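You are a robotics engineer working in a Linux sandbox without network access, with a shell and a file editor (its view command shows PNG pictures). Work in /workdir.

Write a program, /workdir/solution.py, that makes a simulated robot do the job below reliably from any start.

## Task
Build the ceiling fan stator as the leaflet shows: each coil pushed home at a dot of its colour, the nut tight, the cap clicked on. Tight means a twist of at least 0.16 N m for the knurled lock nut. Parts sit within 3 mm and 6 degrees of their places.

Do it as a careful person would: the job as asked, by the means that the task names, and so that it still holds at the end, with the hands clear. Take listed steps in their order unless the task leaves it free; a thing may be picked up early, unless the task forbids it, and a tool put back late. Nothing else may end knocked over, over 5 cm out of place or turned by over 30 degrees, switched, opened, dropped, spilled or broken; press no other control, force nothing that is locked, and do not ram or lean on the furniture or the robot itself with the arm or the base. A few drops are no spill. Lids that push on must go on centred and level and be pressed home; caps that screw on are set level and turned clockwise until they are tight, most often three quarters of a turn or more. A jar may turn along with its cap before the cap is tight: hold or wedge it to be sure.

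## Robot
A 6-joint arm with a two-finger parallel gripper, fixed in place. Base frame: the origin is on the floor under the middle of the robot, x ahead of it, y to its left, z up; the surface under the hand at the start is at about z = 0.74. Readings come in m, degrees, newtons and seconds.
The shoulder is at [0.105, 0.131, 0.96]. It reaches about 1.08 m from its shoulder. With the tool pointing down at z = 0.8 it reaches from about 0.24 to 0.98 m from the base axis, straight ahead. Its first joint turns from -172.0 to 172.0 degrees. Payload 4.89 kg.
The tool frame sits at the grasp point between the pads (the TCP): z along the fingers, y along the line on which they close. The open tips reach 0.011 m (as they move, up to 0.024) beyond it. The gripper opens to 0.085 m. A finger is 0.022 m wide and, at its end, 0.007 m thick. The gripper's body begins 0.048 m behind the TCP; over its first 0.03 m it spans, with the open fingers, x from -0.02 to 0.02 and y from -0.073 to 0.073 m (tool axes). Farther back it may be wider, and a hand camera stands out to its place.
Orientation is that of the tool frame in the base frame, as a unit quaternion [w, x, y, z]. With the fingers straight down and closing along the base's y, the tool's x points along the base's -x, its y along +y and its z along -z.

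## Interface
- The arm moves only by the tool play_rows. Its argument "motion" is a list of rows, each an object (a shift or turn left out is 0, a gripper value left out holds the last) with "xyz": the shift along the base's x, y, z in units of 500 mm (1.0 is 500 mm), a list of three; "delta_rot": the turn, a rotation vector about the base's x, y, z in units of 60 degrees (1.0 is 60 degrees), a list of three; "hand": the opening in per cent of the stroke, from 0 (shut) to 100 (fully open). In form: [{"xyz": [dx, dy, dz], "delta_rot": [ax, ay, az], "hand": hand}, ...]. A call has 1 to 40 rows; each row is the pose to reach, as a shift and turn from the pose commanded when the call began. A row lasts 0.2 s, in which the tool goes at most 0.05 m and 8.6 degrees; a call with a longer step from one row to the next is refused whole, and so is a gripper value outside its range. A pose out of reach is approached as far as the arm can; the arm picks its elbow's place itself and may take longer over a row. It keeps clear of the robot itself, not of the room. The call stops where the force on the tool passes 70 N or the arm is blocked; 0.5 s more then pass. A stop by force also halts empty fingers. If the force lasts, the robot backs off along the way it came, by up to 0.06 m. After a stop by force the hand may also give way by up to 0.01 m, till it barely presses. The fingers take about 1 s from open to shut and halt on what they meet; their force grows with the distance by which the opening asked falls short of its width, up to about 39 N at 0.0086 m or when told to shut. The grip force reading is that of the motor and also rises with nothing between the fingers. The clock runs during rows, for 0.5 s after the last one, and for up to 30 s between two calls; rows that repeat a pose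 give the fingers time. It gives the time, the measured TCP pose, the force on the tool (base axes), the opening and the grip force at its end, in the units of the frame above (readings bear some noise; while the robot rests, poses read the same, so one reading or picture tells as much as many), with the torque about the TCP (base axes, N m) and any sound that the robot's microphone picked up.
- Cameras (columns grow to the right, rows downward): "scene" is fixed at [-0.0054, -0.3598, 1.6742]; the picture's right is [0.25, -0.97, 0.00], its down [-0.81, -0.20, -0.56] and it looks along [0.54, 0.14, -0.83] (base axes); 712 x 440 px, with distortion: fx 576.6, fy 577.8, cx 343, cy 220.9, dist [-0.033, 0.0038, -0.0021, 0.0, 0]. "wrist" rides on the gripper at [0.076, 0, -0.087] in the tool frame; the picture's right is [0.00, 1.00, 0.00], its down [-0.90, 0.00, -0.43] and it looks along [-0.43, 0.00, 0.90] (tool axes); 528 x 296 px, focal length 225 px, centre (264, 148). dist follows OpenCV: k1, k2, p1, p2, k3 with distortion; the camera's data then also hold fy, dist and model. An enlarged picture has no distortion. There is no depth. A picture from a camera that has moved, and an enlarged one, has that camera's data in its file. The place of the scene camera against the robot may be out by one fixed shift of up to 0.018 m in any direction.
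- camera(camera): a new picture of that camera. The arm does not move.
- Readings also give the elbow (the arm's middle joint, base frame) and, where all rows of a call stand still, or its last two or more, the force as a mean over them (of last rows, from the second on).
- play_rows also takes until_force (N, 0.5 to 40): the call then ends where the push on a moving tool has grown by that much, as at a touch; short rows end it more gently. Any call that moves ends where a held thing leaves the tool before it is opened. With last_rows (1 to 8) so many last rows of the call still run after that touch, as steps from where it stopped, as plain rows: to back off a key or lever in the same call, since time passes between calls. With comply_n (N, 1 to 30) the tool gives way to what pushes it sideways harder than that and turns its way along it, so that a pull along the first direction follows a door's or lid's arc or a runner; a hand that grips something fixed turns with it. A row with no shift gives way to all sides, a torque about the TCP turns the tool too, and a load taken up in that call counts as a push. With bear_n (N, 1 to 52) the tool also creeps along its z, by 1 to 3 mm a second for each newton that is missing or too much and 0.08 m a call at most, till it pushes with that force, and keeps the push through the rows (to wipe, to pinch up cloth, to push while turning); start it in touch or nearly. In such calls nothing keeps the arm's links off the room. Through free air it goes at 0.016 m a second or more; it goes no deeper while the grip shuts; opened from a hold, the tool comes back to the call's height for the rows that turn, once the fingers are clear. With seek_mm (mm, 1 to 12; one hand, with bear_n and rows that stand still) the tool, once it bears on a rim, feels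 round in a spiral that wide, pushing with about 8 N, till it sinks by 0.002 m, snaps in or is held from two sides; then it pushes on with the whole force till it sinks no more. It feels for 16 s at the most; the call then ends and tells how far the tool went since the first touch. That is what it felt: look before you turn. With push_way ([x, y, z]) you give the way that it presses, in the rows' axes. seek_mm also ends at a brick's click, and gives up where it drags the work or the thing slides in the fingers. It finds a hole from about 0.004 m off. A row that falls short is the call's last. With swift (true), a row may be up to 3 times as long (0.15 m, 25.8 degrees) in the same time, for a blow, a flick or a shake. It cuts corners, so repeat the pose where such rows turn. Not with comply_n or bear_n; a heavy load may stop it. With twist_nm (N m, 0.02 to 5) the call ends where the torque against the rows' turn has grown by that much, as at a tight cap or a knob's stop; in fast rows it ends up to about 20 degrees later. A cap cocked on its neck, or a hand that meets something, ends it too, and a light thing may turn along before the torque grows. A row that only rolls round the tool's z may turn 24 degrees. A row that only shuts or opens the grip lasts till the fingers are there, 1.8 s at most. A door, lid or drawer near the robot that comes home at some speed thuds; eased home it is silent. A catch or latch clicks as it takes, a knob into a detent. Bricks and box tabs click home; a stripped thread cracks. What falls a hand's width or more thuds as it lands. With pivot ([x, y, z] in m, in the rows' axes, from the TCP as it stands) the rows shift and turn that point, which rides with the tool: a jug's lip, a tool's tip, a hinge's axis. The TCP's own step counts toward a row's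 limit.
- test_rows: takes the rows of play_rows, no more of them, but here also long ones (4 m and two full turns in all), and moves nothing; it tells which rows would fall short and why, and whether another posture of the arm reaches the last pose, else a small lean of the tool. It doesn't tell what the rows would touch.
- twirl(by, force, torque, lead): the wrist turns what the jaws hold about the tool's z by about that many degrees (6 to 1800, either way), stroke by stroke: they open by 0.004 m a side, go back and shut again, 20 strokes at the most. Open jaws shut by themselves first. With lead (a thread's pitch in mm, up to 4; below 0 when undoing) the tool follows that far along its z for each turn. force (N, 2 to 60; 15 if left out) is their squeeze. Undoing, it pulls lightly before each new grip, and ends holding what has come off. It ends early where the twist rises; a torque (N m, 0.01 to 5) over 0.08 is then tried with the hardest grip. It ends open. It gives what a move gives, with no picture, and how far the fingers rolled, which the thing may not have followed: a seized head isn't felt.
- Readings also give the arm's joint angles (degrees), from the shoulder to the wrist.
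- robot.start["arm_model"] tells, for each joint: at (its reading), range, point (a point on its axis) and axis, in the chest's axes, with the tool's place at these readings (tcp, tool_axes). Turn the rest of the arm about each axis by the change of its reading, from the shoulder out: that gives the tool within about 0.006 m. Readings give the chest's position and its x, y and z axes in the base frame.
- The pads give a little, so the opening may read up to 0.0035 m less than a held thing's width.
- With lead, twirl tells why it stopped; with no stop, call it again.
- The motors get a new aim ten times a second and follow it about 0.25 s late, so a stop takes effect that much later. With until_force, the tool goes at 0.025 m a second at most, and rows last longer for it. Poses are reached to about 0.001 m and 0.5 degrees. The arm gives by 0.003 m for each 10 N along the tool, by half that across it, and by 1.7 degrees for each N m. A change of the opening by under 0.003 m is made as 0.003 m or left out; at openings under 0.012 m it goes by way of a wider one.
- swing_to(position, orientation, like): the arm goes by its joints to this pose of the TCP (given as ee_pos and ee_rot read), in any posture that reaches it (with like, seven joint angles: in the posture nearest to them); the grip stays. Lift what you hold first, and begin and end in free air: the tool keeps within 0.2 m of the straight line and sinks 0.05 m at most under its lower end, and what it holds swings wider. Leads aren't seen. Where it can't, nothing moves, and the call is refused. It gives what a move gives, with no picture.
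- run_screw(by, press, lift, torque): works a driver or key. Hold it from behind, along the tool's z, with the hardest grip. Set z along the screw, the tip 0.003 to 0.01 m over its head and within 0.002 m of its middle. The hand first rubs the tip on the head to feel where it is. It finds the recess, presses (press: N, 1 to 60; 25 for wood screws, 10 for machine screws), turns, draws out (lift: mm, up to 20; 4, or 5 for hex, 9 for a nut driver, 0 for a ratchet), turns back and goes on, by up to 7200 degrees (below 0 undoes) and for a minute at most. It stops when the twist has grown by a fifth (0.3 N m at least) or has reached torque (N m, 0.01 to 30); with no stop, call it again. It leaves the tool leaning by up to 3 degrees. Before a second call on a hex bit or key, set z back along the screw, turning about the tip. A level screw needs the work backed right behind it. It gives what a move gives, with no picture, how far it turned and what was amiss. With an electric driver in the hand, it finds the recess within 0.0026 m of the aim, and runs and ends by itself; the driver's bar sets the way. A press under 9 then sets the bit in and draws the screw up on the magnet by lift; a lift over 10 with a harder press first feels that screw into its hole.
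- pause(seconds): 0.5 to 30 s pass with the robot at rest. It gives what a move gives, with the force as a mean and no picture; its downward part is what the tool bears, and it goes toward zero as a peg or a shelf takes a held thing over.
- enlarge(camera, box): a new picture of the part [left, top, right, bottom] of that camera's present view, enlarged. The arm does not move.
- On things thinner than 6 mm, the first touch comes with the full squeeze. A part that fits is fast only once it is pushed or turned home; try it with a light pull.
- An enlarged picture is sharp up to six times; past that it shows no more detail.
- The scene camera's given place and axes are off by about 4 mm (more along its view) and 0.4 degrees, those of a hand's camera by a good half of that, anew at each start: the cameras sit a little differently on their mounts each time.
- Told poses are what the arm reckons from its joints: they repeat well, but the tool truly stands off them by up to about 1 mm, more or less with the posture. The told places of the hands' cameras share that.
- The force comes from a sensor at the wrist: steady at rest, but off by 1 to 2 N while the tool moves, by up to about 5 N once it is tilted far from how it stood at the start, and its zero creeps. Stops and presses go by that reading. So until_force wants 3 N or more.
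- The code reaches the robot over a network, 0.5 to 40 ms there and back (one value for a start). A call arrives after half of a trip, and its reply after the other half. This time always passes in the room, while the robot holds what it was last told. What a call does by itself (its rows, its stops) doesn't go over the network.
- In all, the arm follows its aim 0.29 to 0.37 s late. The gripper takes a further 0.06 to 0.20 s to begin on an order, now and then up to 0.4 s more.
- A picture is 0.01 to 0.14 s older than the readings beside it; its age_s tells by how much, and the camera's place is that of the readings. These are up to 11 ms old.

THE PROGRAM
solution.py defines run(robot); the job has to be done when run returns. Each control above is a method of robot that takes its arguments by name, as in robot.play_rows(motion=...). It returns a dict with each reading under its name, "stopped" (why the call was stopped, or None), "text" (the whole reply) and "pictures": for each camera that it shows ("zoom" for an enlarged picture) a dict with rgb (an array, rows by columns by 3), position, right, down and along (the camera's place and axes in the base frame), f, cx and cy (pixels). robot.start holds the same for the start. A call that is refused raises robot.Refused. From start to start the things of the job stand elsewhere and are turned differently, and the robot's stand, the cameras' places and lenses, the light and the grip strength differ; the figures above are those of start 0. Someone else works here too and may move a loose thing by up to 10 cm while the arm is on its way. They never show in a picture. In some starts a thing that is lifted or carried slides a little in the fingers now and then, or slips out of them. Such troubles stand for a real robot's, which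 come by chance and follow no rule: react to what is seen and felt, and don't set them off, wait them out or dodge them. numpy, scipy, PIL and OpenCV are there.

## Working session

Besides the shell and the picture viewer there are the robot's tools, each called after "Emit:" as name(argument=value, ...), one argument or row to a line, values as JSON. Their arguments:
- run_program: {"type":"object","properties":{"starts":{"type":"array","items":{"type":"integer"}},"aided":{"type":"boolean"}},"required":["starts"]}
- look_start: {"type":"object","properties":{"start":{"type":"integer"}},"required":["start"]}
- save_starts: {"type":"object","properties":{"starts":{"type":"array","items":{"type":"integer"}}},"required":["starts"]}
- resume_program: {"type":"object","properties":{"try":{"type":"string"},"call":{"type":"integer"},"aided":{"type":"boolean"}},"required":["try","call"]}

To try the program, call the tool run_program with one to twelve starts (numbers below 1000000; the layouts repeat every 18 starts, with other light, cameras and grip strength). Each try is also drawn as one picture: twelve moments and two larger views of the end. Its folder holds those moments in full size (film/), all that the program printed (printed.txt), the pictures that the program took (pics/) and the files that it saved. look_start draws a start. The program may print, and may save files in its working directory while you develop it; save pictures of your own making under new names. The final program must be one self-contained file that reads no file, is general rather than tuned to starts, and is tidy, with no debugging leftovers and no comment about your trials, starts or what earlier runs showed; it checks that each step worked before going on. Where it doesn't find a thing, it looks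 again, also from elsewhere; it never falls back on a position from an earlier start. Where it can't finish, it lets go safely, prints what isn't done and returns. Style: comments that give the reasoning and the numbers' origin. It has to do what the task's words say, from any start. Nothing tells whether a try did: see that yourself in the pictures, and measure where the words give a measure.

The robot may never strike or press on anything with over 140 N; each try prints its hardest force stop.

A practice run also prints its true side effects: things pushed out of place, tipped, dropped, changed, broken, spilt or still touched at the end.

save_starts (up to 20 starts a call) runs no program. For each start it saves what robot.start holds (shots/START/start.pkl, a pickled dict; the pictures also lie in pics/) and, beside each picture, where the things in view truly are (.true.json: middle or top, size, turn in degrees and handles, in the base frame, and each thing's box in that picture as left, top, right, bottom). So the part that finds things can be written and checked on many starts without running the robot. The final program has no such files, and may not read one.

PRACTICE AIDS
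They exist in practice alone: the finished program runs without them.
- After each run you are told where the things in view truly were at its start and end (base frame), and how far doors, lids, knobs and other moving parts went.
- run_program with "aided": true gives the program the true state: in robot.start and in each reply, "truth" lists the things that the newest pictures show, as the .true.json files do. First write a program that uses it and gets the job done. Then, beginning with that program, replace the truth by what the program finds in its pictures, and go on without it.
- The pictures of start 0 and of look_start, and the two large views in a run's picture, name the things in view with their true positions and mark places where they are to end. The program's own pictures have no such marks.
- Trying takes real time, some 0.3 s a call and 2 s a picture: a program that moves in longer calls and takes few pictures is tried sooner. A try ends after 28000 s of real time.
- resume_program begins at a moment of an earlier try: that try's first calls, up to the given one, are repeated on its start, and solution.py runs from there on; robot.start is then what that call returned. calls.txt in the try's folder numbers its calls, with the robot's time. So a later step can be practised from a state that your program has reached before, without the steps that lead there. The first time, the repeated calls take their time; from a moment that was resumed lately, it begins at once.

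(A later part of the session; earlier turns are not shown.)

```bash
    edge = board.grid(0.002)
    edge = np.vstack([edge[0], edge[-1], edge[:, 0], edge[:, -1]])
    disc = level_grid(board.core + UP * 0.007, STATOR_RADIUS, 0.004)
    shaft = [board.core + level(h) * 0.008 + UP * z for h in range(0, 360, 45)
             for z in np.arange(0, SHAFT_HEIGHT + 0.006, 0.004)]
    return np.vstack([edge, disc[board.from_shaft(disc) < STATOR_RADIUS], shaft])


def hand_boxes(opening):
    """Lower and upper corners of boxes in the tool frame that hold the hand's half with y > 0.
    All but the first two have 4 mm to spare, as their sizes are less sure."""
    y, tip = opening / 2, tip_reach(opening)
    boxes = np.array([
        [-0.011, y, tip - 0.019, 0.011, y + 0.008, tip],             # end of the finger
        [-0.0135, y, tip - 0.038, 0.0135, y + 0.018, tip - 0.019],   # its root
        [-0.024, 0, tip - 0.055, 0.024, y + 0.037, tip - 0.038],     # links
        [-0.024, 0, -0.078, 0.024, 0.074, tip - 0.055],              # body
        [-0.044, 0, -0.110, 0.044, 0.074, -0.074],
        [-0.049, 0, -0.230, 0.049, 0.049, -0.110],                   # flange and force sensor
        [0.040, 0, -0.125, 0.100, 0.021, -0.066]])                   # camera
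    return boxes[:, :3], boxes[:, 3:]


class Obstacles:
    """Points on everything that the hand must not touch, and the ground under them."""

    def __init__(self, points, board, kinematics):
        self.points, self.board, self.kinematics = points.astype(np.float32), board, kinematics
        self.tree = cKDTree(points)

    def gap(self, pose, opening, load=None):
        """The room round hand, wrist and `load` (a Grasp) at this pose; -1 if it is out of reach."""
        if not self.kinematics.reaches(pose):
            return -1.0
        low, high = hand_boxes(opening)
        if load:
            half = np.abs(load.in_hand.R) @ load.kind.half
            low, high = np.vstack([low, load.in_hand.p - half]), np.vstack([high, load.in_hand.p + half])
        local = pose.to_local(self.points)
        local[:, 1] = np.abs(local[:, 1])
        local = local[((local > low.min(0) - 0.012) & (local < high.max(0) + 0.012)).all(1), None]
        gaps = np.r_[np.maximum(low - local, local - high).max(-1).min(-1), [0.012] * 3]
        # The ground's height is known to a millimetre, so less room will do there.
        picks = np.array(list(product((0, 1), repeat=3)), bool)[:, None]
        corners = np.where(picks, high, low).reshape(-1, 3)
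        corners = pose.to_world(np.vstack([corners, corners * (1, -1, 1)]))
        over_ground = (corners[:, 2] - self.board.ground(corners)).min() + 0.003
        # Wrist housings and forearm are balls of 70 mm.
        joints = self.kinematics.solve(pose)[1]
        balls = np.vstack([joints[:3], joints[2] + np.outer((0.2, 0.4), joints[3] - joints[2])])
        round_arm = min(self.tree.query(balls, k=[3])[0].min(), balls[:, 2].min() - self.board.top) - 0.07
        # The two nearest points may be strays of the stereo matcher.
        return float(min(np.partition(gaps, 2)[2], over_ground, round_arm))

    def approach_gap(self, pose, opening):
        """The same for the way in along the fingers, and for the way down to that."""
        back = [backed_off(pose, share * APPROACH) for share in (0, 0.5, 1)]
        return min(self.gap(p, opening) for p in back + [back[-1].shifted(UP * 0.05)])


# ---------------------------------------------------------------- choosing a grasp
APPROACH = 0.035
STAND_TILTS = (-58, 35)   # beyond these tilts the hand's body or its camera comes down to the board
# How far the finger tips pass a part's middle. They stay 2 mm or more over its foot, and over the
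# cup's rim when they bring the spacer.
TIPS_PAST = {CUP: 0.0015, SPACER: 0.001, BEARING: 0.003, WASHER: 0.003, NUT: 0.0035, CAP: 0.005,
             **{kind: 0.006 for kind in COILS.values()}}


def backed_off(pose, by):
    return pose.shifted(-pose.R[:, 2] * by)


class Grasp:
    """A way to take a part. Only a part that is taken straight from above while it stands upright
    is `final`, fit to be mounted; any other is set down on the board first."""

    def __init__(self, part, R, width, past, spare):
        self.kind, self.width, self.opening = part.kind, width, min(OPEN, width + 2 * spare)
        self.pose = Pose(part.pose.p - R[:, 2] * (tip_reach(width) - past), R)
        self.in_hand = self.pose.inverse() * part.pose
        along_hole = not part.kind.is_round and abs(self.in_hand.R[1, 0]) > 0.5
        self.final = part.upright and R[2, 2] < -0.9999 and not along_hole

    def tilt_to_lay(self, axes):
        """The least tilt of the hand that brings one of these axes of the part upright, if any."""
        ups = [sign * self.in_hand.R[:, axis] for axis in axes for sign in (1, -1)]
        tilts = [np.degrees(np.arctan2(-up[0], -up[2])) for up in ups if abs(up[1]) < 0.15]
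        return min((t for t in tilts if STAND_TILTS[0] <= t <= STAND_TILTS[1]), key=abs, default=None)

    def set_down_tilt(self):
        """Upright if that can be done; else a part is laid flat, to be stood up from there."""
        standing = self.tilt_to_lay([2])
        if standing is not None:
            return standing
        if not self.kind.is_round:
            return self.tilt_to_lay([0, 1])
        tilt = np.degrees(np.arcsin(-self.pose.R[2, 0]))
        return tilt if abs(self.pose.R[2, 1]) < 0.15 and tilt <= STAND_TILTS[1] else None


def grasp_options(part):
    """(cost, Grasp) pairs. The cost counts the steps still to come, and a little for awkwardness."""
    kind, R = part.kind, part.pose.R
    if kind.is_round:
        ring = frame_on(R[:, 2], UP + (1e-6, 0, 0))
        pinches = [(ring @ level(heading), 2 * kind.half[0]) for heading in range(0, 360, 15)]
    else:
        pinches = [(sign * R[:, i], 2 * kind.half[i]) for i in range(3) for sign in (1, -1)]
    for y, width in pinches:
        if abs(y[2]) > 0.7:
            continue
        down = frame_on(y, -UP)[:, 0]
        for tilt in (0, 10, -10, 20, -20, 28, -30, 33, -38, -45, -51, -56):
            z = turn(y, -tilt) @ down
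            for shallow, tight in product((0, 1), repeat=2):
                grasp = Grasp(part, np.column_stack([np.cross(y, z), y, z]), width,
                              TIPS_PAST[kind] - 0.004 * shallow * (kind.half[2] > 0.008), 0.003 if tight else 0.006)
                if grasp.set_down_tilt() is not None:
                    steps = 0 if grasp.final else 1 if grasp.tilt_to_lay([2]) is not None else 2
                    yield 4 * steps + abs(tilt) / 30 + 3 * abs(y[2]) + 1.5 * (shallow + tight), grasp


def plan_grasp(part, obstacles, failed=()):
    """The (cost, Grasp) that is cheapest once lack of room is counted in; None if there is none.
    Grasps like those at the poses `failed` are shunned."""
    best = None
    for cost, grasp in sorted(grasp_options(part), key=first):
        if best and cost >= best[0]:
            break
        gap = obstacles.approach_gap(grasp.pose, grasp.opening)
        if gap < -0.008:
            continue
        cost += 0.5 * (1000 * max(0.0, ROOMY - gap)) ** 2 + abs(obstacles.kinematics.roll_of(grasp.pose)) / 200
        cost += 10 * sum(np.linalg.norm(pose.p - grasp.pose.p) < 0.02 and abs(pose.R[:, 1] @ grasp.pose.R[:, 1]) > 0.95
                         and angle_between(pose.R[:, 2], grasp.pose.R[:, 2]) < 15 for pose in failed)
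        if best is None or cost < best[0]:
            best = (cost, grasp)
    return best


def plan_set_down(grasp, obstacles, near):
    """The tool pose that sets the held part on a free spot of the board from which the next grasp
    is easy, or None."""
    board, tilt = obstacles.board, grasp.set_down_tilt()
    tilt = 0.0 if tilt is None else tilt
    spots = board.grid(0.015, inset=0.015 + grasp.kind.half[0]).reshape(-1, 3)
    on_board = obstacles.points[obstacles.points[:, 2] > board.top + 0.003]
    room = cKDTree(on_board[:, :2]).query(spots[:, :2], k=[3])[0][:, 0] - grasp.kind.half[0]
    merit = np.minimum(room, 0.05) - 0.04 * np.linalg.norm((spots - near)[:, :2], axis=1)
    enough = 1.0 if grasp.tilt_to_lay([2]) is not None else 6.5   # cost of the plain next grasp
    best, tried = None, 0
    for spot in spots[np.argsort(-merit)[:120:3]]:
        for swing in (0, 30, -30, 60, -60, 90, -90, 120, -120, 150, -150):
            R = tool_down(heading_of(-spot) + swing, tilt)
            lying = Pose(spot + UP * grasp.kind.depth_below(R @ grasp.in_hand.R), R @ grasp.in_hand.R)
            pose = Pose(lying.p - R @ grasp.in_hand.p, R)
            if obstacles.approach_gap(pose, grasp.width + 0.012) < ROOMY - 0.001:
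                continue
            flat = min(laid_flat(grasp.kind, lying.R), key=lambda F: np.linalg.norm(turn_between(F, lying.R)))
            then = plan_grasp(Part(grasp.kind, Pose(lying.p, flat), 1.0, True), obstacles)
            if then and (best is None or then[0] < best[0]):
                best = (then[0], pose)
            tried += 1
            if best and (best[0] < enough or tried >= 30):
                return best[1]
    return best and best[1]


def round_the_stator(start, end, core, radius):
    """Corners of the level way from start to end that keeps this far from the shaft."""
    a, b = (start - core)[:2], (end - core)[:2]
    sweep = (heading_of(b) - heading_of(a) + 180) % 360 - 180
    normal = np.array([b[1] - a[1], a[0] - b[0]])
    corners = []
    for share in np.linspace(0, 1, 2 + int(abs(sweep) / 12))[1:-1]:
        out = level(heading_of(a) + share * sweep)
        straight = (normal @ a) / (normal @ out[:2])
        corners.append(np.r_[core[:2], start[2] + share * (end[2] - start[2])] + out * max(radius, straight))
    return corners


EOF
cat > src/70_bench.py <<'EOF'
# ---------------------------------------------------------------- what lies on the bench
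COIL_HOME = 0.0585      # from the shaft to the middle of a coil that lies against the hub
TOOTH_DROP = 0.0066     # from the core's top to the middle of a tooth
MAYBE, SURE = 0.12, 0.3   # qualities: worth a close look; confirmed by it


class Bench:
    """Keeps track of the loose parts and the obstacles, and moves the hand between them."""

    def __init__(self, arm, eyes, board, phase):
        self.arm, self.eyes, self.board, self.phase = arm, eyes, board, phase
        self.fixed = fixed_points(board)
        self.cloud = np.zeros((0, 3))
        self.parts = []
        self.surveys = 0

    def obstacles(self, without=None):
        cloud = self.cloud
        if without:
            # Stereo fattens outlines by about 3 mm.
            cloud = cloud[without.kind.outside_by(without.pose, cloud) > 0.004]
        others = [part.pose.to_world(part.kind.samples[3.5][:, :3]) for part in self.parts
                  if part is not without and part.quality > SURE]
        return Obstacles(np.vstack([self.fixed, cloud, *others]), self.board, self.arm.kinematics)

    def take_away(self, part):
        self.cloud = self.cloud[part.kind.outside_by(part.pose, self.cloud) > 0.007]
        self.parts.remove(part)

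    def tooth(self, number, radius=COIL_HOME):
        """The pose of a coil on this tooth, its middle that far from the shaft."""
        heading = self.phase + 30 * number
        return Pose(self.board.core + level(heading) * radius - UP * TOOTH_DROP, turn(UP, heading))

    def travel(self, goal, grip=None, load=None):
        """Up, across and down to `goal`. A load goes low and round the stator, so that it neither
        falls far nor onto the work if it slips."""
        arm, obstacles, core = self.arm, self.obstacles(), self.board.core
        opening = load.width if load else OPEN
        best = None
        for height, turning in product((0.012, 0.055, 0.125) if load else (0.11, 0.18), ((0, 1), (0.5, 1), (0, 0.5))):
            start, end = (pose.shifted(UP * max(0.0, core[2] + height - pose.p[2])) for pose in (arm.aim, goal))
            via = round_the_stator(start.p, end.p, core, STATOR_RADIUS + 0.04) if load else ()
            poses = arm.line(start, end, 0.03 if load else 0.048, via, turning)
            gap = min(obstacles.gap(pose, opening, load) for pose in poses)
            if best is None or gap > best[0] + 0.002:
                best = (gap, start, poses)
            if gap > 0.009:
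                break
        _, start, poses = best
        if start.p[2] > arm.aim.p[2] + 0.001:
            arm.go(start, step=0.03)
        arm.follow(poses, grip)
        if poses[-1].p[2] > goal.p[2] + 0.0001:
            arm.go(goal, step=0.03)

    def look(self, target, distance, headings, stations):
        """Views of `target` from stations (shift sideways, zoom) in a row; the first two make a
        stereo pair. Far targets need a tilted hand. Returns None if no stance will do."""
        obstacles = self.obstacles()
        headings = sorted(headings, key=lambda heading: level(heading) @ target)[:2]
        for tilt, heading, farther in product(range(0, 50, 5), headings, (0, 0.05)):
            middle = stance(target, distance + farther, heading, tilt)
            inward = middle.R[:, 1] * (np.sign(middle.R[:, 1] @ (self.board.core - target)) or 1)
            poses = [middle.shifted(inward * shift) for shift, _ in stations]
            if all(obstacles.gap(pose, OPEN) > 0.01 for pose in poses):
                break
        else:
            return None
        views = []
        for pose, (_, zoom) in zip(poses, stations):
            self.travel(pose, grip=OPEN)
            views.append(self.eyes.view(target, zoom, self.board))
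        self.note_obstacles(*sorted(views[:2], key=lambda view: view.pose.p @ middle.R[:, 1]), distance + farther)
        return views

    def note_obstacles(self, left, right, distance):
        points, colours = stereo_cloud(left, right, 0.45 * distance, 1.5 * distance)
        # Bare wood has too little pattern to be matched; the board is known anyway.
        tint = colour_features(colours * (BOARD_RGB / left.wood)) - colour_features(BOARD_RGB)
        bare = (np.abs(tint) < (0.03, 0.03, 0.35)).all(-1)
        bare &= self.board.inside_by(left.on_level(left.project(points), self.board.top)) > -0.002
        points = points[~bare & (points[:, 2] > self.board.ground(points) + 0.02 * distance)]
        points, counts = thin_out(points, 0.003)
        # What these pictures show replaces what was known, except for tall things: they may be thin
        # enough to be missed.
        old = self.cloud
        stale = left.shows(old, 5) & right.shows(old, 5) & (old[:, 2] < self.board.top + 0.05)
        self.cloud = thin_out(np.vstack([points[counts >= 4], old[~stale]]), 0.003)[0]

    def is_loose(self, part):
        """Tells a loose part from one that is mounted, and from the stator's own colours."""
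        if self.board.from_shaft(part.pose.p) < 0.012:
            return False
        on_teeth = [np.linalg.norm(part.pose.p - self.tooth(number).p) < 0.016 for number in range(12)]
        return not any(on_teeth) and self.board.inside_by(part.pose.p) > -0.16

    def note_part(self, part):
        """Add a part to the list, unless something at its place explains the pictures better."""
        rivals = [other for other in self.parts if np.linalg.norm(other.pose.p - part.pose.p) < 0.016]
        if part.quality > MAYBE and self.is_loose(part) and all(o.quality < part.quality for o in rivals):
            self.parts = [other for other in self.parts if other not in rivals] + [part]

    def scan(self, target, kinds, skew=20):
        """Note the parts of these kinds within some 0.18 m of `target` along the board, 0.12 m across.
        The pair is taken askew to the board, since stereo misses edges that run along its base."""
        views = self.look(target, 0.35, self.phase + skew + np.array([90, -90]), ((-0.03, 1.85), (0.03, 1.85)))
        for kind in kinds if views else ():
            for guess in find_blobs(kind, views, self.board, target, 0.26)[:12]:
                if self.board.inside_by(guess) > -0.16 and all(view.shows(guess, 10) for view in views):
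                    self.note_part(fit_part(kind, views, guess, self.board, False))

    def survey(self, kinds):
        """Scan the board and its surroundings, each time from other places than the last."""
        board, again = self.board, self.surveys % 2
        self.surveys += 1
        (u0, v0), (u1, v1) = board.low + (0.04, 0.06), board.high - (0.02, 0.03)
        along = np.linspace(u0 - 0.06 * again, u1 + 0.04 * again, 3 + again)
        for i, u in enumerate(along):
            for v in (v0 - 0.02 * again, v1 + 0.03 * again)[::1 if i % 2 else -1]:
                self.scan(board.frame.to_world([u, v, 0.01]), kinds, -20 if again else 20)

    def examine(self, guess):
        """Look closely at a part from the list, just before it is taken, since it may have been
        moved. The third view, from well aside, tells its tilt. Returns the part as it is, or None."""
        self.parts.remove(guess)
        kind, target = guess.kind, guess.pose.p
        views = self.look(target, 0.26, self.phase + np.arange(45, 360, 90), ((-0.025, 2), (0.025, 2), (0.14, 3)))
        if not views:
            return None
        places = [np.r_[target[:2], target[2] - kind.depth_below(guess.pose.R)]]
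        places += [blob for blob in find_blobs(kind, views[:2], self.board, target, 0.05)
                   if 0.008 < np.linalg.norm((blob - target)[:2]) < 0.035]
        for place in places:
            part = fit_part(kind, views, place, self.board, True)
            if part.quality > SURE and self.is_loose(part):
                self.parts = [o for o in self.parts if np.linalg.norm(o.pose.p - part.pose.p) > 0.016] + [part]
                return part
        if guess.quality > SURE:
            self.scan(target, [kind], -20)
        return None

    def locate(self, kind):
        """A loose part of this kind, freshly seen: an easy one first, to make room for the others."""
        def effort(part):
            return (part.quality < SURE, not part.upright, self.board.inside_by(part.pose.p) < 0,
                    self.board.from_shaft(part.pose.p) if part.quality > SURE else -part.quality)

        for search in range(3):
            if search:
                self.survey([kind])
            for _ in range(5):
                known = [part for part in self.parts if part.kind is kind]
                part = known and self.examine(min(known, key=effort))
                if part:
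                    return part
        return None


EOF
cat > src/80_build.py <<'EOF'
# ---------------------------------------------------------------- the assembly
# Heights over the core. A part's seat is where its underside ends: the spacer stands on the cup's
# 3 mm floor, and the cap's bore takes the shaft's last 13 mm.
SEATS = {CUP: 0.0, SPACER: 0.003, BEARING: 0.023, WASHER: 0.034, NUT: 0.036, CAP: 0.056}
THREAD_TOP = 0.055
TIGHT = 0.24            # N m: the 0.16 asked for, and room for the sensor's drift
# Sideways and upward shifts for a coil that misses its tooth; the tooth's tip takes it in from 1.2 mm.
COIL_SEARCH = 0.0014 * np.array([(0, 0), (0, 1), (0, -1), (1, 0), (-1, 0), (1, 1), (-1, -1), (1, -1), (-1, 1),
                                 (0, 2), (0, -2)])


class Builder:
    """Takes the parts from the bench and mounts them."""

    def __init__(self, robot):
        self.robot = robot
        self.arm = Arm(robot)
        self.eyes = Eyes(robot, self.arm)
        self.bench = self.core = None
        self.grasp = None        # of the part in the hand
        self.first_sight = None  # that part's pose in the hand, as seen right after gripping
        self.failed_grasps = []
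        self.coil_shift = np.zeros(2)

    def get_bearings(self):
        self.core, phase = measure_stator(self.arm, self.eyes, *spot_stator(self.robot, self.arm, self.eyes))
        self.bench = Bench(self.arm, self.eyes, measure_board(self.arm, self.eyes, self.core, phase), phase)
        self.bench.survey(KINDS)

    # ------------------------------------------------------------ taking and setting down
    def see_load(self, expected):
        """The held part's pose in the tool frame. The pads leave it free only to shift in their
        plane and to turn about the line on which they close."""
        kind, tool = self.grasp.kind, self.arm.pose
        pose = tool * expected
        view = self.eyes.view(pose.p, min(3.0, 0.05 / kind.half[0]), self.bench.board)
        for shift, degrees, step in ((0.004, 12, 2.0), (0.0007, 2, 1.0)):
            pose = refine(kind, [view], pose, ways(tool.R.T[::2], shift, tool.R.T[1:2], degrees), step)[1]
        return tool.inverse() * pose

    def pick(self, part, grasp):
        arm = self.arm
        above = backed_off(grasp.pose, APPROACH)
        self.bench.travel(above, grip=grasp.opening)
        if arm.feel(grasp.pose, 5, step=0.005) and np.linalg.norm(arm.pose.p - grasp.pose.p) > 0.001:
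            self.failed_grasps.append(grasp.pose)
            arm.go(above)
            raise Trouble("a finger met something on its way down")
        # The pads give, so the opening reads up to 3.5 mm less than the width.
        if not -0.0035 < arm.set_grip(0) - grasp.width < 0.0015:
            self.failed_grasps.append(grasp.pose)
            arm.set_grip(max(grasp.opening, arm.opening + 0.004))
            arm.go(above)
            raise Trouble("the fingers did not close on the " + part.kind.name)
        self.bench.take_away(part)
        self.grasp, arm.load_width = grasp, arm.opening
        self.first_sight = self.see_load(grasp.in_hand)
        arm.go(above, step=0.02)

    def check_load(self):
        """Make sure that the part sits in the fingers as it did when they closed. Comparing two
        fits cancels the bias that each has."""
        now, then = self.see_load(self.first_sight), self.first_sight
        turned = np.linalg.norm(turn_between(then.R, now.R))
        if np.linalg.norm(now.p - then.p) > 0.002 or turned > 5:
            self.grasp.in_hand = Pose(self.grasp.in_hand.p + now.p - then.p, now.R @ then.R.T @ self.grasp.in_hand.R)
            self.first_sight = now
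            raise Trouble("the " + self.grasp.kind.name + " slid in the fingers")

    def set_down(self):
        """Put the held part on a free spot of the board."""
        arm, bench, grasp = self.arm, self.bench, self.grasp
        pose = plan_set_down(grasp, bench.obstacles(), arm.aim.p)
        if pose is None:
            raise Trouble("no free spot on the board")
        bench.travel(pose.shifted(UP * 0.015), load=grasp)
        arm.feel(pose.shifted(-UP * 0.003), 3.5, step=0.002)
        placed = Part(grasp.kind, arm.pose * grasp.in_hand, 1.0, True)
        self.let_go(0.012)
        bench.parts.append(placed)
        arm.go(backed_off(arm.aim, APPROACH), step=0.02)

    def let_go(self, by):
        self.arm.set_grip(self.grasp.width + by)
        self.grasp = None

    def fetch(self, kind):
        """Take a part of this kind upright from above, standing it up first if need be."""
        for _ in range(5):
            part = self.bench.locate(kind)
            if part is None:
                raise Missing("no loose " + kind.name + " is to be seen")
            plan = plan_grasp(part, self.bench.obstacles(without=part), self.failed_grasps)
            if plan is None:
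                part.quality = SURE   # others of its kind come first now
                raise Trouble("the hand cannot get at the " + kind.name)
            self.pick(part, plan[1])
            if self.grasp.final:
                return
            self.set_down()
        raise Trouble("the " + kind.name + " will not stand")

    def free_hand(self):
        """After a trouble: set down what is held, and look where a dropped part has gone."""
        arm, grasp = self.arm, self.grasp
        if grasp and arm.load_width:
            self.set_down()
            return
        self.grasp, where = None, arm.pose.p
        arm.go(arm.aim.shifted(UP * max(0.02, self.core[2] + 0.11 - where[2])), step=0.02)
        if grasp:
            self.bench.scan(np.r_[where[:2], self.bench.board.top + 0.01], [grasp.kind])

    # ------------------------------------------------------------ coils
    def at_tooth(self, number):
        """Tool orientation at a tooth: the camera outside, unless the last joint cannot get there."""
        tooth = self.bench.tooth(number, 0.08)
        R = tool_down(heading_of(tooth.R[:, 0]))
        return R if abs(self.arm.kinematics.roll_of(Pose(tooth.p, R))) < ROLL_LIMIT - 3 else turn(UP, 180) @ R

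    def mount_coil(self, number):
        """Slide a coil two thirds onto its tooth; any farther, the fingers would jam between its
        neighbours. Then push it home."""
        arm, bench, R = self.arm, self.bench, self.at_tooth(number)
        self.fetch(COILS[DOT_COLOURS[number]])
        offset = R @ self.grasp.in_hand.p

        def holding_at(radius, shift):
            return Pose(bench.tooth(number, radius).p - offset + R[:, 1] * shift[0] + UP * shift[1], R)

        bench.travel(holding_at(0.105, self.coil_shift), load=self.grasp)
        self.check_load()
        for shift in self.coil_shift + COIL_SEARCH:
            arm.go(holding_at(0.0895, shift), step=0.02)
            arm.feel(holding_at(0.0705, shift), 6)
            if bench.board.from_shaft(arm.pose.p + offset) < 0.073:
                break
            arm.go(holding_at(0.0895, shift), step=0.01)
        else:
            arm.go(holding_at(0.105, shift), step=0.01)
            raise Trouble("the coil does not go onto its tooth")
        self.coil_shift = (self.coil_shift + shift) / 2
        self.let_go(0.005)
        arm.go(holding_at(0.099, shift), step=0.01)
        self.push_home(number)

    def push_home(self, number):
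        """Push on the coil's outer flange with the fingers astride the tooth, which is 12 mm wide."""
        arm, bench, R = self.arm, self.bench, self.at_tooth(number)

        def pushing_at(radius):
            # Half the coil and half a finger lie between the coil's middle and the TCP.
            return Pose(bench.tooth(number, radius + 0.022).p + R[:, 1] * self.coil_shift[0] + UP * 0.018, R)

        ready = pushing_at(0.077)
        if np.linalg.norm(arm.aim.p - ready.p) > 0.01:
            bench.travel(ready, grip=0.016)
        arm.go(ready, grip=0.016)
        for force in (14, 28, 40):
            met = arm.feel(pushing_at(COIL_HOME - 0.002 - force / 3000), force, step=0.002)
            short = bench.board.from_shaft(arm.pose.p) - 0.022 - COIL_HOME
            arm.go(ready, step=0.01)
            if short < 0.0013:
                break
        if short < -0.003 or not met:
            raise Trouble("the coil is not on its tooth")

    def coils_amiss(self):
        """{tooth: how far its coil stands out, or None if it has none of its colour} from pictures."""
        bench, amiss = self.bench, {}
        views = bench.look(self.core, 0.28, bench.phase + np.arange(45, 360, 90), ((-0.025, 2), (0.025, 2)))
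        for number, colour in enumerate(DOT_COLOURS):
            home = bench.tooth(number)
            pose = refine(COILS[colour], views, home, ways(home.R.T[:2] * [[1], [0.1]], 0.004), 1.0)[1]
            evidence, covered = match(COILS[colour], views, pose.p[None], pose.R[None], 1.0)
            out = (pose.p - home.p) @ home.R[:, 0]
            if evidence.sum() < 0.0 * covered.sum():
                amiss[number] = None
            elif out > 0.002:
                amiss[number] = out
        return amiss

    # ------------------------------------------------------------ parts on the shaft
    def on_axis(self, height):
        """The tool over the shaft with its TCP this far over the core, the last joint mid-range."""
        return self.arm.kinematics.with_roll(self.core + UP * height, -UP, 0.0)

    def thread_on(self, kind, goal, force):
        """Bring a part over the shaft and lower it till its underside is at `goal` or it meets
        `force`. If it lands on the shaft's top or on the thread's shoulder, it feels its way in."""
        arm, bench = self.arm, self.bench
        self.fetch(kind)
        foot = self.grasp.in_hand.p + (0, 0, kind.half[2])

        def holding_at(height):
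            axis = self.on_axis(height)
            return axis.shifted(-axis.R @ foot)

        def height():
            return arm.pose.to_world(foot)[2] - self.core[2]

        over = holding_at(SHAFT_HEIGHT + 0.007)
        beside = over.shifted(unit((arm.aim.p - self.core) * (1, 1, 0)) * (STATOR_RADIUS + 0.045))
        bench.travel(beside.shifted(-UP * 0.06), load=self.grasp)
        arm.go(beside, step=0.02)
        self.check_load()
        arm.go(over, step=0.03)
        rim = (THREAD_TOP if kind is not CAP else SHAFT_HEIGHT - 0.004) - 0.003
        for _ in range(3):
            if not arm.feel(holding_at(goal - force / 3000), force) or height() < rim:
                return
            arm.go(holding_at(height() + 0.001), step=0.002)
            arm.bear(force, 1.0, seek_mm=3)
            if height() < rim:
                arm.feel(arm.aim.shifted(UP * (goal - height() - 0.002)), 5)
                return
        arm.go(over, step=0.01)
        arm.go(beside, step=0.03)
        raise Trouble("the " + kind.name + " does not go onto the shaft")

    def press(self, top, forces, opening=0.0175):
        """Press down with the finger tips, astride the shaft unless they are shut, with one force
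        after the other till the tips get down to `top`. Returns how far they stay over it, and
        whether something clicked."""
        arm, tips = self.arm, tip_reach(opening)
        clear = self.on_axis(SHAFT_HEIGHT + 0.012 + tips)
        arm.go(clear, step=0.02)
        arm.set_grip(opening)
        arm.feel(self.on_axis(top + tips - 0.003), 4, step=0.004)
        clicked = False
        for force in forces:
            arm.bear(force, 3.0)
            clicked |= arm.heard("snap", "click")
            left = arm.pose.p[2] - tips - self.core[2] - top
            if left < 0.001:
                break
        arm.go(clear.shifted(UP * 0.015), step=0.02)
        return left, clicked

    def mount_ring(self, kind):
        """Cup, spacer, bearing or washer. Only the bearing is a press fit, and it may take more than
        the 23 N at which a part slides in the fingers, so the tips finish the job."""
        self.thread_on(kind, SEATS[kind], 18 if kind is BEARING else 8)
        self.let_go(0.005)
        top = SEATS[SPACER] if kind is CUP else SEATS[kind] + 2 * kind.half[2]
        left, _ = self.press(top, (30, 50, 50) if kind is BEARING else (10, 25, 45))
        if abs(left) > 0.002:
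            raise Stuck(f"the {kind.name} stays {1000 * left:.1f} mm off its seat")

    def holds_twist(self):
        """Grip the nut and turn it a little; tight, it answers with the full twist."""
        arm = self.arm
        arm.go(self.on_axis(SEATS[NUT] + 0.003 + tip_reach(2 * NUT.half[0])), grip=0.046, step=0.01)
        idle = arm.reading["wrist_torque"][2]
        arm.set_grip(0)
        for _ in range(12):
            arm.play([Pose(arm.aim.p, turn(-UP, 1.0) @ arm.aim.R)] * 2)
            twist = arm.reading["wrist_torque"][2] - idle
            if twist > TIGHT - 0.03:
                break
        arm.set_grip(0.046)
        return twist > TIGHT - 0.03

    def mount_nut(self):
        arm = self.arm
        self.thread_on(NUT, SEATS[NUT], 6)
        self.grasp = arm.load_width = None
        # The nut has 7 mm of thread to run down, which takes some six turns.
        for _ in range(5):
            reply = arm.take(self.robot.twirl(by=1200, force=15, torque=TIGHT, lead=1.5))
            arm.grip = arm.opening
            if reply["stopped"]:
                arm.go(self.on_axis(SHAFT_HEIGHT + 0.035), step=0.02)
                if self.holds_twist():
                    break
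        else:
            raise Stuck("the nut does not get tight")
        left, _ = self.press(SEATS[NUT] + 2 * NUT.half[2], (6,))
        if abs(left) > 0.002:
            raise Stuck(f"the nut is tight {1000 * left:.1f} mm off its seat")

    def mount_cap(self):
        """The cap comes to rest 1.4 mm over its seat and snaps on from there."""
        self.thread_on(CAP, SEATS[CAP], 8)
        clicked = self.arm.heard("snap", "click")
        self.let_go(0.008)
        left, snapped = self.press(SEATS[CAP] + 2 * CAP.half[2] - 0.002 * (not clicked), (30, 50), opening=0)
        if not (clicked or snapped):
            raise Stuck("the cap did not click")

    # ------------------------------------------------------------ the whole job
    def persist(self, step, *args):
        """Run a step, starting it afresh after each trouble."""
        for _ in range(8):
            try:
                if self.grasp:
                    self.free_hand()
                return step(*args)
            except (Trouble, self.robot.Refused) as trouble:
                last = trouble
                print("again:", trouble)
                if not self.grasp and self.bench:
                    self.free_hand()
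        raise Stuck(last)

    def build(self):
        self.persist(self.get_bearings)
        for colour in ("red", "yellow", "blue"):
            for number in range(12):
                if DOT_COLOURS[number] == colour:
                    self.persist(self.mount_coil, number)
        for number, out in self.persist(self.coils_amiss).items():
            self.persist(self.mount_coil if out is None else self.push_home, number)
        for kind in (CUP, SPACER, BEARING, WASHER):
            self.persist(self.mount_ring, kind)
        self.persist(self.mount_nut)
        self.persist(self.mount_cap)


class Stuck(Exception):
    pass


class Missing(Stuck):
    pass


EOF
cat > src/90_run.py <<'EOF'
def run(robot):
    builder = Builder(robot)
    try:
        builder.build()
    except Stuck as reason:
        print("Not finished:", reason)
    builder.arm.go(builder.arm.aim.shifted(UP * 0.1))
EOF
cat > dev/wrap.py <<'EOF'


# ======================= development wrapper (not part of the final file)
import pickle, time, traceback
_run = run
_SKIP = ('clock','ee_pos','ee_rot','force','wrist_torque','opening','grip_force','joint angles','elbow','chest position','chest axes',"joints allow a turn about the tool's z of",'truth','mean force')
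_LOG = []; _REC = []; _S = {'truth': [], 'n': 0, 'clock': 0}
def _l(*a):
    _LOG.append(' '.join(str(x) for x in a))
def _r(x, n=1, k=1000): return np.round(np.asarray(x) * k, n).tolist()
class _Robot:
    def __init__(s, r): s.r = r; s.start = r.start; s.Refused = r.Refused
    def __getattr__(s, name):
        f = getattr(s.r, name)
        def call(**kw):
            _S['n'] += 1
            try: r = f(**kw)
            except s.Refused as e: _l('#%d' % _S['n'], name, 'REFUSED', e); raise
            _S['clock'] = r.get('clock', _S['clock'])
            if name in ('camera', 'enlarge'):
                _S['truth'] = r.get('truth', []); _l('#%d' % _S['n'], name)
                _REC.append(('pic', _S['n'], list(r['pictures'].values())[0], _S['truth']))
            else:
                o = {k: v for k, v in kw.items() if k != 'motion'}
                _l('#%d' % _S['n'], r['clock'], name[:5], len(kw.get('motion', ())), o or '', r['ee_pos'], r['force'], r['wrist_torque'][2], r['opening'], r['grip_force'], [l[:110] for l in r['text'].split('\n') if l.split(':')[0] not in _SKIP] or '')
            return r
        return call
def _hook(owner, name, after):
    f = getattr(owner, name) if not isinstance(owner, dict) else owner[name]
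    def g(*a, **k):
        t = time.process_time(); r = f(*a, **k); after(r, time.process_time() - t, *a); return r
    if isinstance(owner, dict): owner[name] = g
    else: setattr(owner, name, g)
def _near(p):
    T = [t for t in _S['truth'] if np.linalg.norm(np.array(t['centre']) - p) < .02 and 'core' not in t['name']]
    return [(t['name'], _r(p - np.array(t['centre'])), t['yaw'], t['tilt']) for t in T[:1]]
def _part(p): return p and '%s %s tilt %.0f yaw %.0f q %.2f rest %d' % (p.kind.name, _r(p.pose.p, 3, 1), np.degrees(np.arccos(min(1, abs(p.pose.R[2, 2])))), heading_of(p.pose.R[:, 0]), p.quality, p.resting)
def _ex(r, t, b, guess):
    _l('* examine', _part(guess), '->', _part(r), r and _near(r.pose.p), '%.1fs' % t); _REC.append(('examine', _S['n'], guess.kind.name, guess.pose.p, r and (r.pose.p, r.pose.R, r.quality, r.resting), b.cloud.astype(np.float32)[np.linalg.norm(b.cloud - guess.pose.p, axis=1) < .3]))
def _sv(r, t, b, kinds):
    _l('* survey %.1fs cloud' % t, len(b.cloud), 'board', _r(b.board.low), _r(b.board.high)); [_l('   ', _part(p)) for p in sorted(b.parts, key=lambda p: (p.kind.name, -p.quality))]
    _REC.append(('survey', _S['n'], b.cloud.astype(np.float32), b.board.core, b.phase, b.eyes.mount, heading_of(b.board.frame.R[:, 0]), b.board.low, b.board.high, b.eyes.wood))
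def _sl(r, t, b, expected):
    d = turn_between(b.grasp.in_hand.R, r.R)
    _l('* load', b.grasp.kind.name, _r(r.p - b.grasp.in_hand.p), 'pitch %.1f' % d[1], _near(b.arm.pose.to_world(b.grasp.in_hand.p)))
    _REC.append(('load', _S['n'], b.grasp.kind.name, (b.arm.pose.p, b.arm.pose.R), (b.grasp.in_hand.p, b.grasp.in_hand.R), (r.p, r.R)))
_pick = Builder.pick
def _pk(b, part, g):
    ob = b.bench.obstacles(without=part)
    _l('* pick', part.kind.name, 'final', g.final, 'tilt %.0f' % np.degrees(np.arcsin(-g.pose.R[2, 0])), 'w', _r(g.width), 'open', _r(g.opening), 'gap', _r(ob.approach_gap(g.pose, g.opening)), 'then', g.set_down_tilt(), 'roll %.0f' % b.arm.kinematics.roll_of(g.pose))
    return _pick(b, part, g)
Builder.pick = _pk
_hook(Bench, 'examine', _ex); _hook(Bench, 'survey', _sv); _hook(Builder, 'see_load', _sl)
_hook(Builder, 'press', lambda r, t, *a: _l('* press', _r(r[0]), r[1]))
_hook(Builder, 'coils_amiss', lambda r, t, *a: _l('* amiss', r))
_hook(Builder, 'holds_twist', lambda r, t, *a: _l('* twist', r))
_hook(Builder, 'mount_coil', lambda r, t, b, n: _l('* MOUNTED', n, _r(b.coil_shift)))
_hook(globals(), 'plan_set_down', lambda r, t, *a: _l('* set_down', r and _r(r.p, 3, 1), '%.1fs' % t))
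_hook(globals(), 'measure_stator', lambda r, t, a, e, *x: _l('* stator', _r(r[0]), round(r[1], 2), _r(e.mount, 2)))
_print = print
def print(*a): _print(_S['n'], *[str(x)[:90] for x in a]); _l('* PRINT', *a)
def run(robot):
    try: _run(_Robot(robot))
    except BaseException: _l(traceback.format_exc()); _print(traceback.format_exc()[-600:])
    finally:
        open('log.txt', 'w').write('\n'.join(_LOG) + '\n'); pickle.dump(_REC, open('rec.pkl', 'wb'))
EOF
cat > build.sh <<'EOF'
#!/bin/bash
# ./build.sh -> final file;  ./build.sh dev -> with logging wrapper
cd /workdir; cat src/*.py > dev/sol.py; cp dev/sol.py solution.py
[ "$1" = dev ] && cat dev/wrap.py >> solution.py
python3 -m pyflakes dev/sol.py 2>/dev/null; python3 -c "import sys; sys.path.insert(0,'/workdir'); import solution"
EOF
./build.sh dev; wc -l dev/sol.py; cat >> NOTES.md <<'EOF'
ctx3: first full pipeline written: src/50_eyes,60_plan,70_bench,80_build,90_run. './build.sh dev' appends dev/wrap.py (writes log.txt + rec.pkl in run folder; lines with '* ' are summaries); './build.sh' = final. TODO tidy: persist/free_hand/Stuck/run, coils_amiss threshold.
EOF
df -h /workdir | tail -1
```

```text
1575 dev/sol.py
/dev/vda        252G  1.8G   80G   3% /
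```

```bash
cd /workdir && wc -l src/*.py dev/wrap.py && cat build.sh
```

```text
   10 src/00_head.py
   73 src/10_geometry.py
   74 src/20_picture.py
   87 src/30_stator.py
   55 src/32_bench.py
  322 src/34_parts.py
  169 src/40_arm.py
   96 src/50_eyes.py
  196 src/60_plan.py
  159 src/70_bench.py
  327 src/80_build.py
    7 src/90_run.py
   66 dev/wrap.py
 1641 total
#!/bin/bash
# ./build.sh -> final file;  ./build.sh dev -> with logging wrapper
cd /workdir; cat src/*.py > dev/sol.py; cp dev/sol.py solution.py
[ "$1" = dev ] && cat dev/wrap.py >> solution.py
python3 -m pyflakes dev/sol.py 2>/dev/null; python3 -c "import sys; sys.path.insert(0,'/workdir'); import solution"
```

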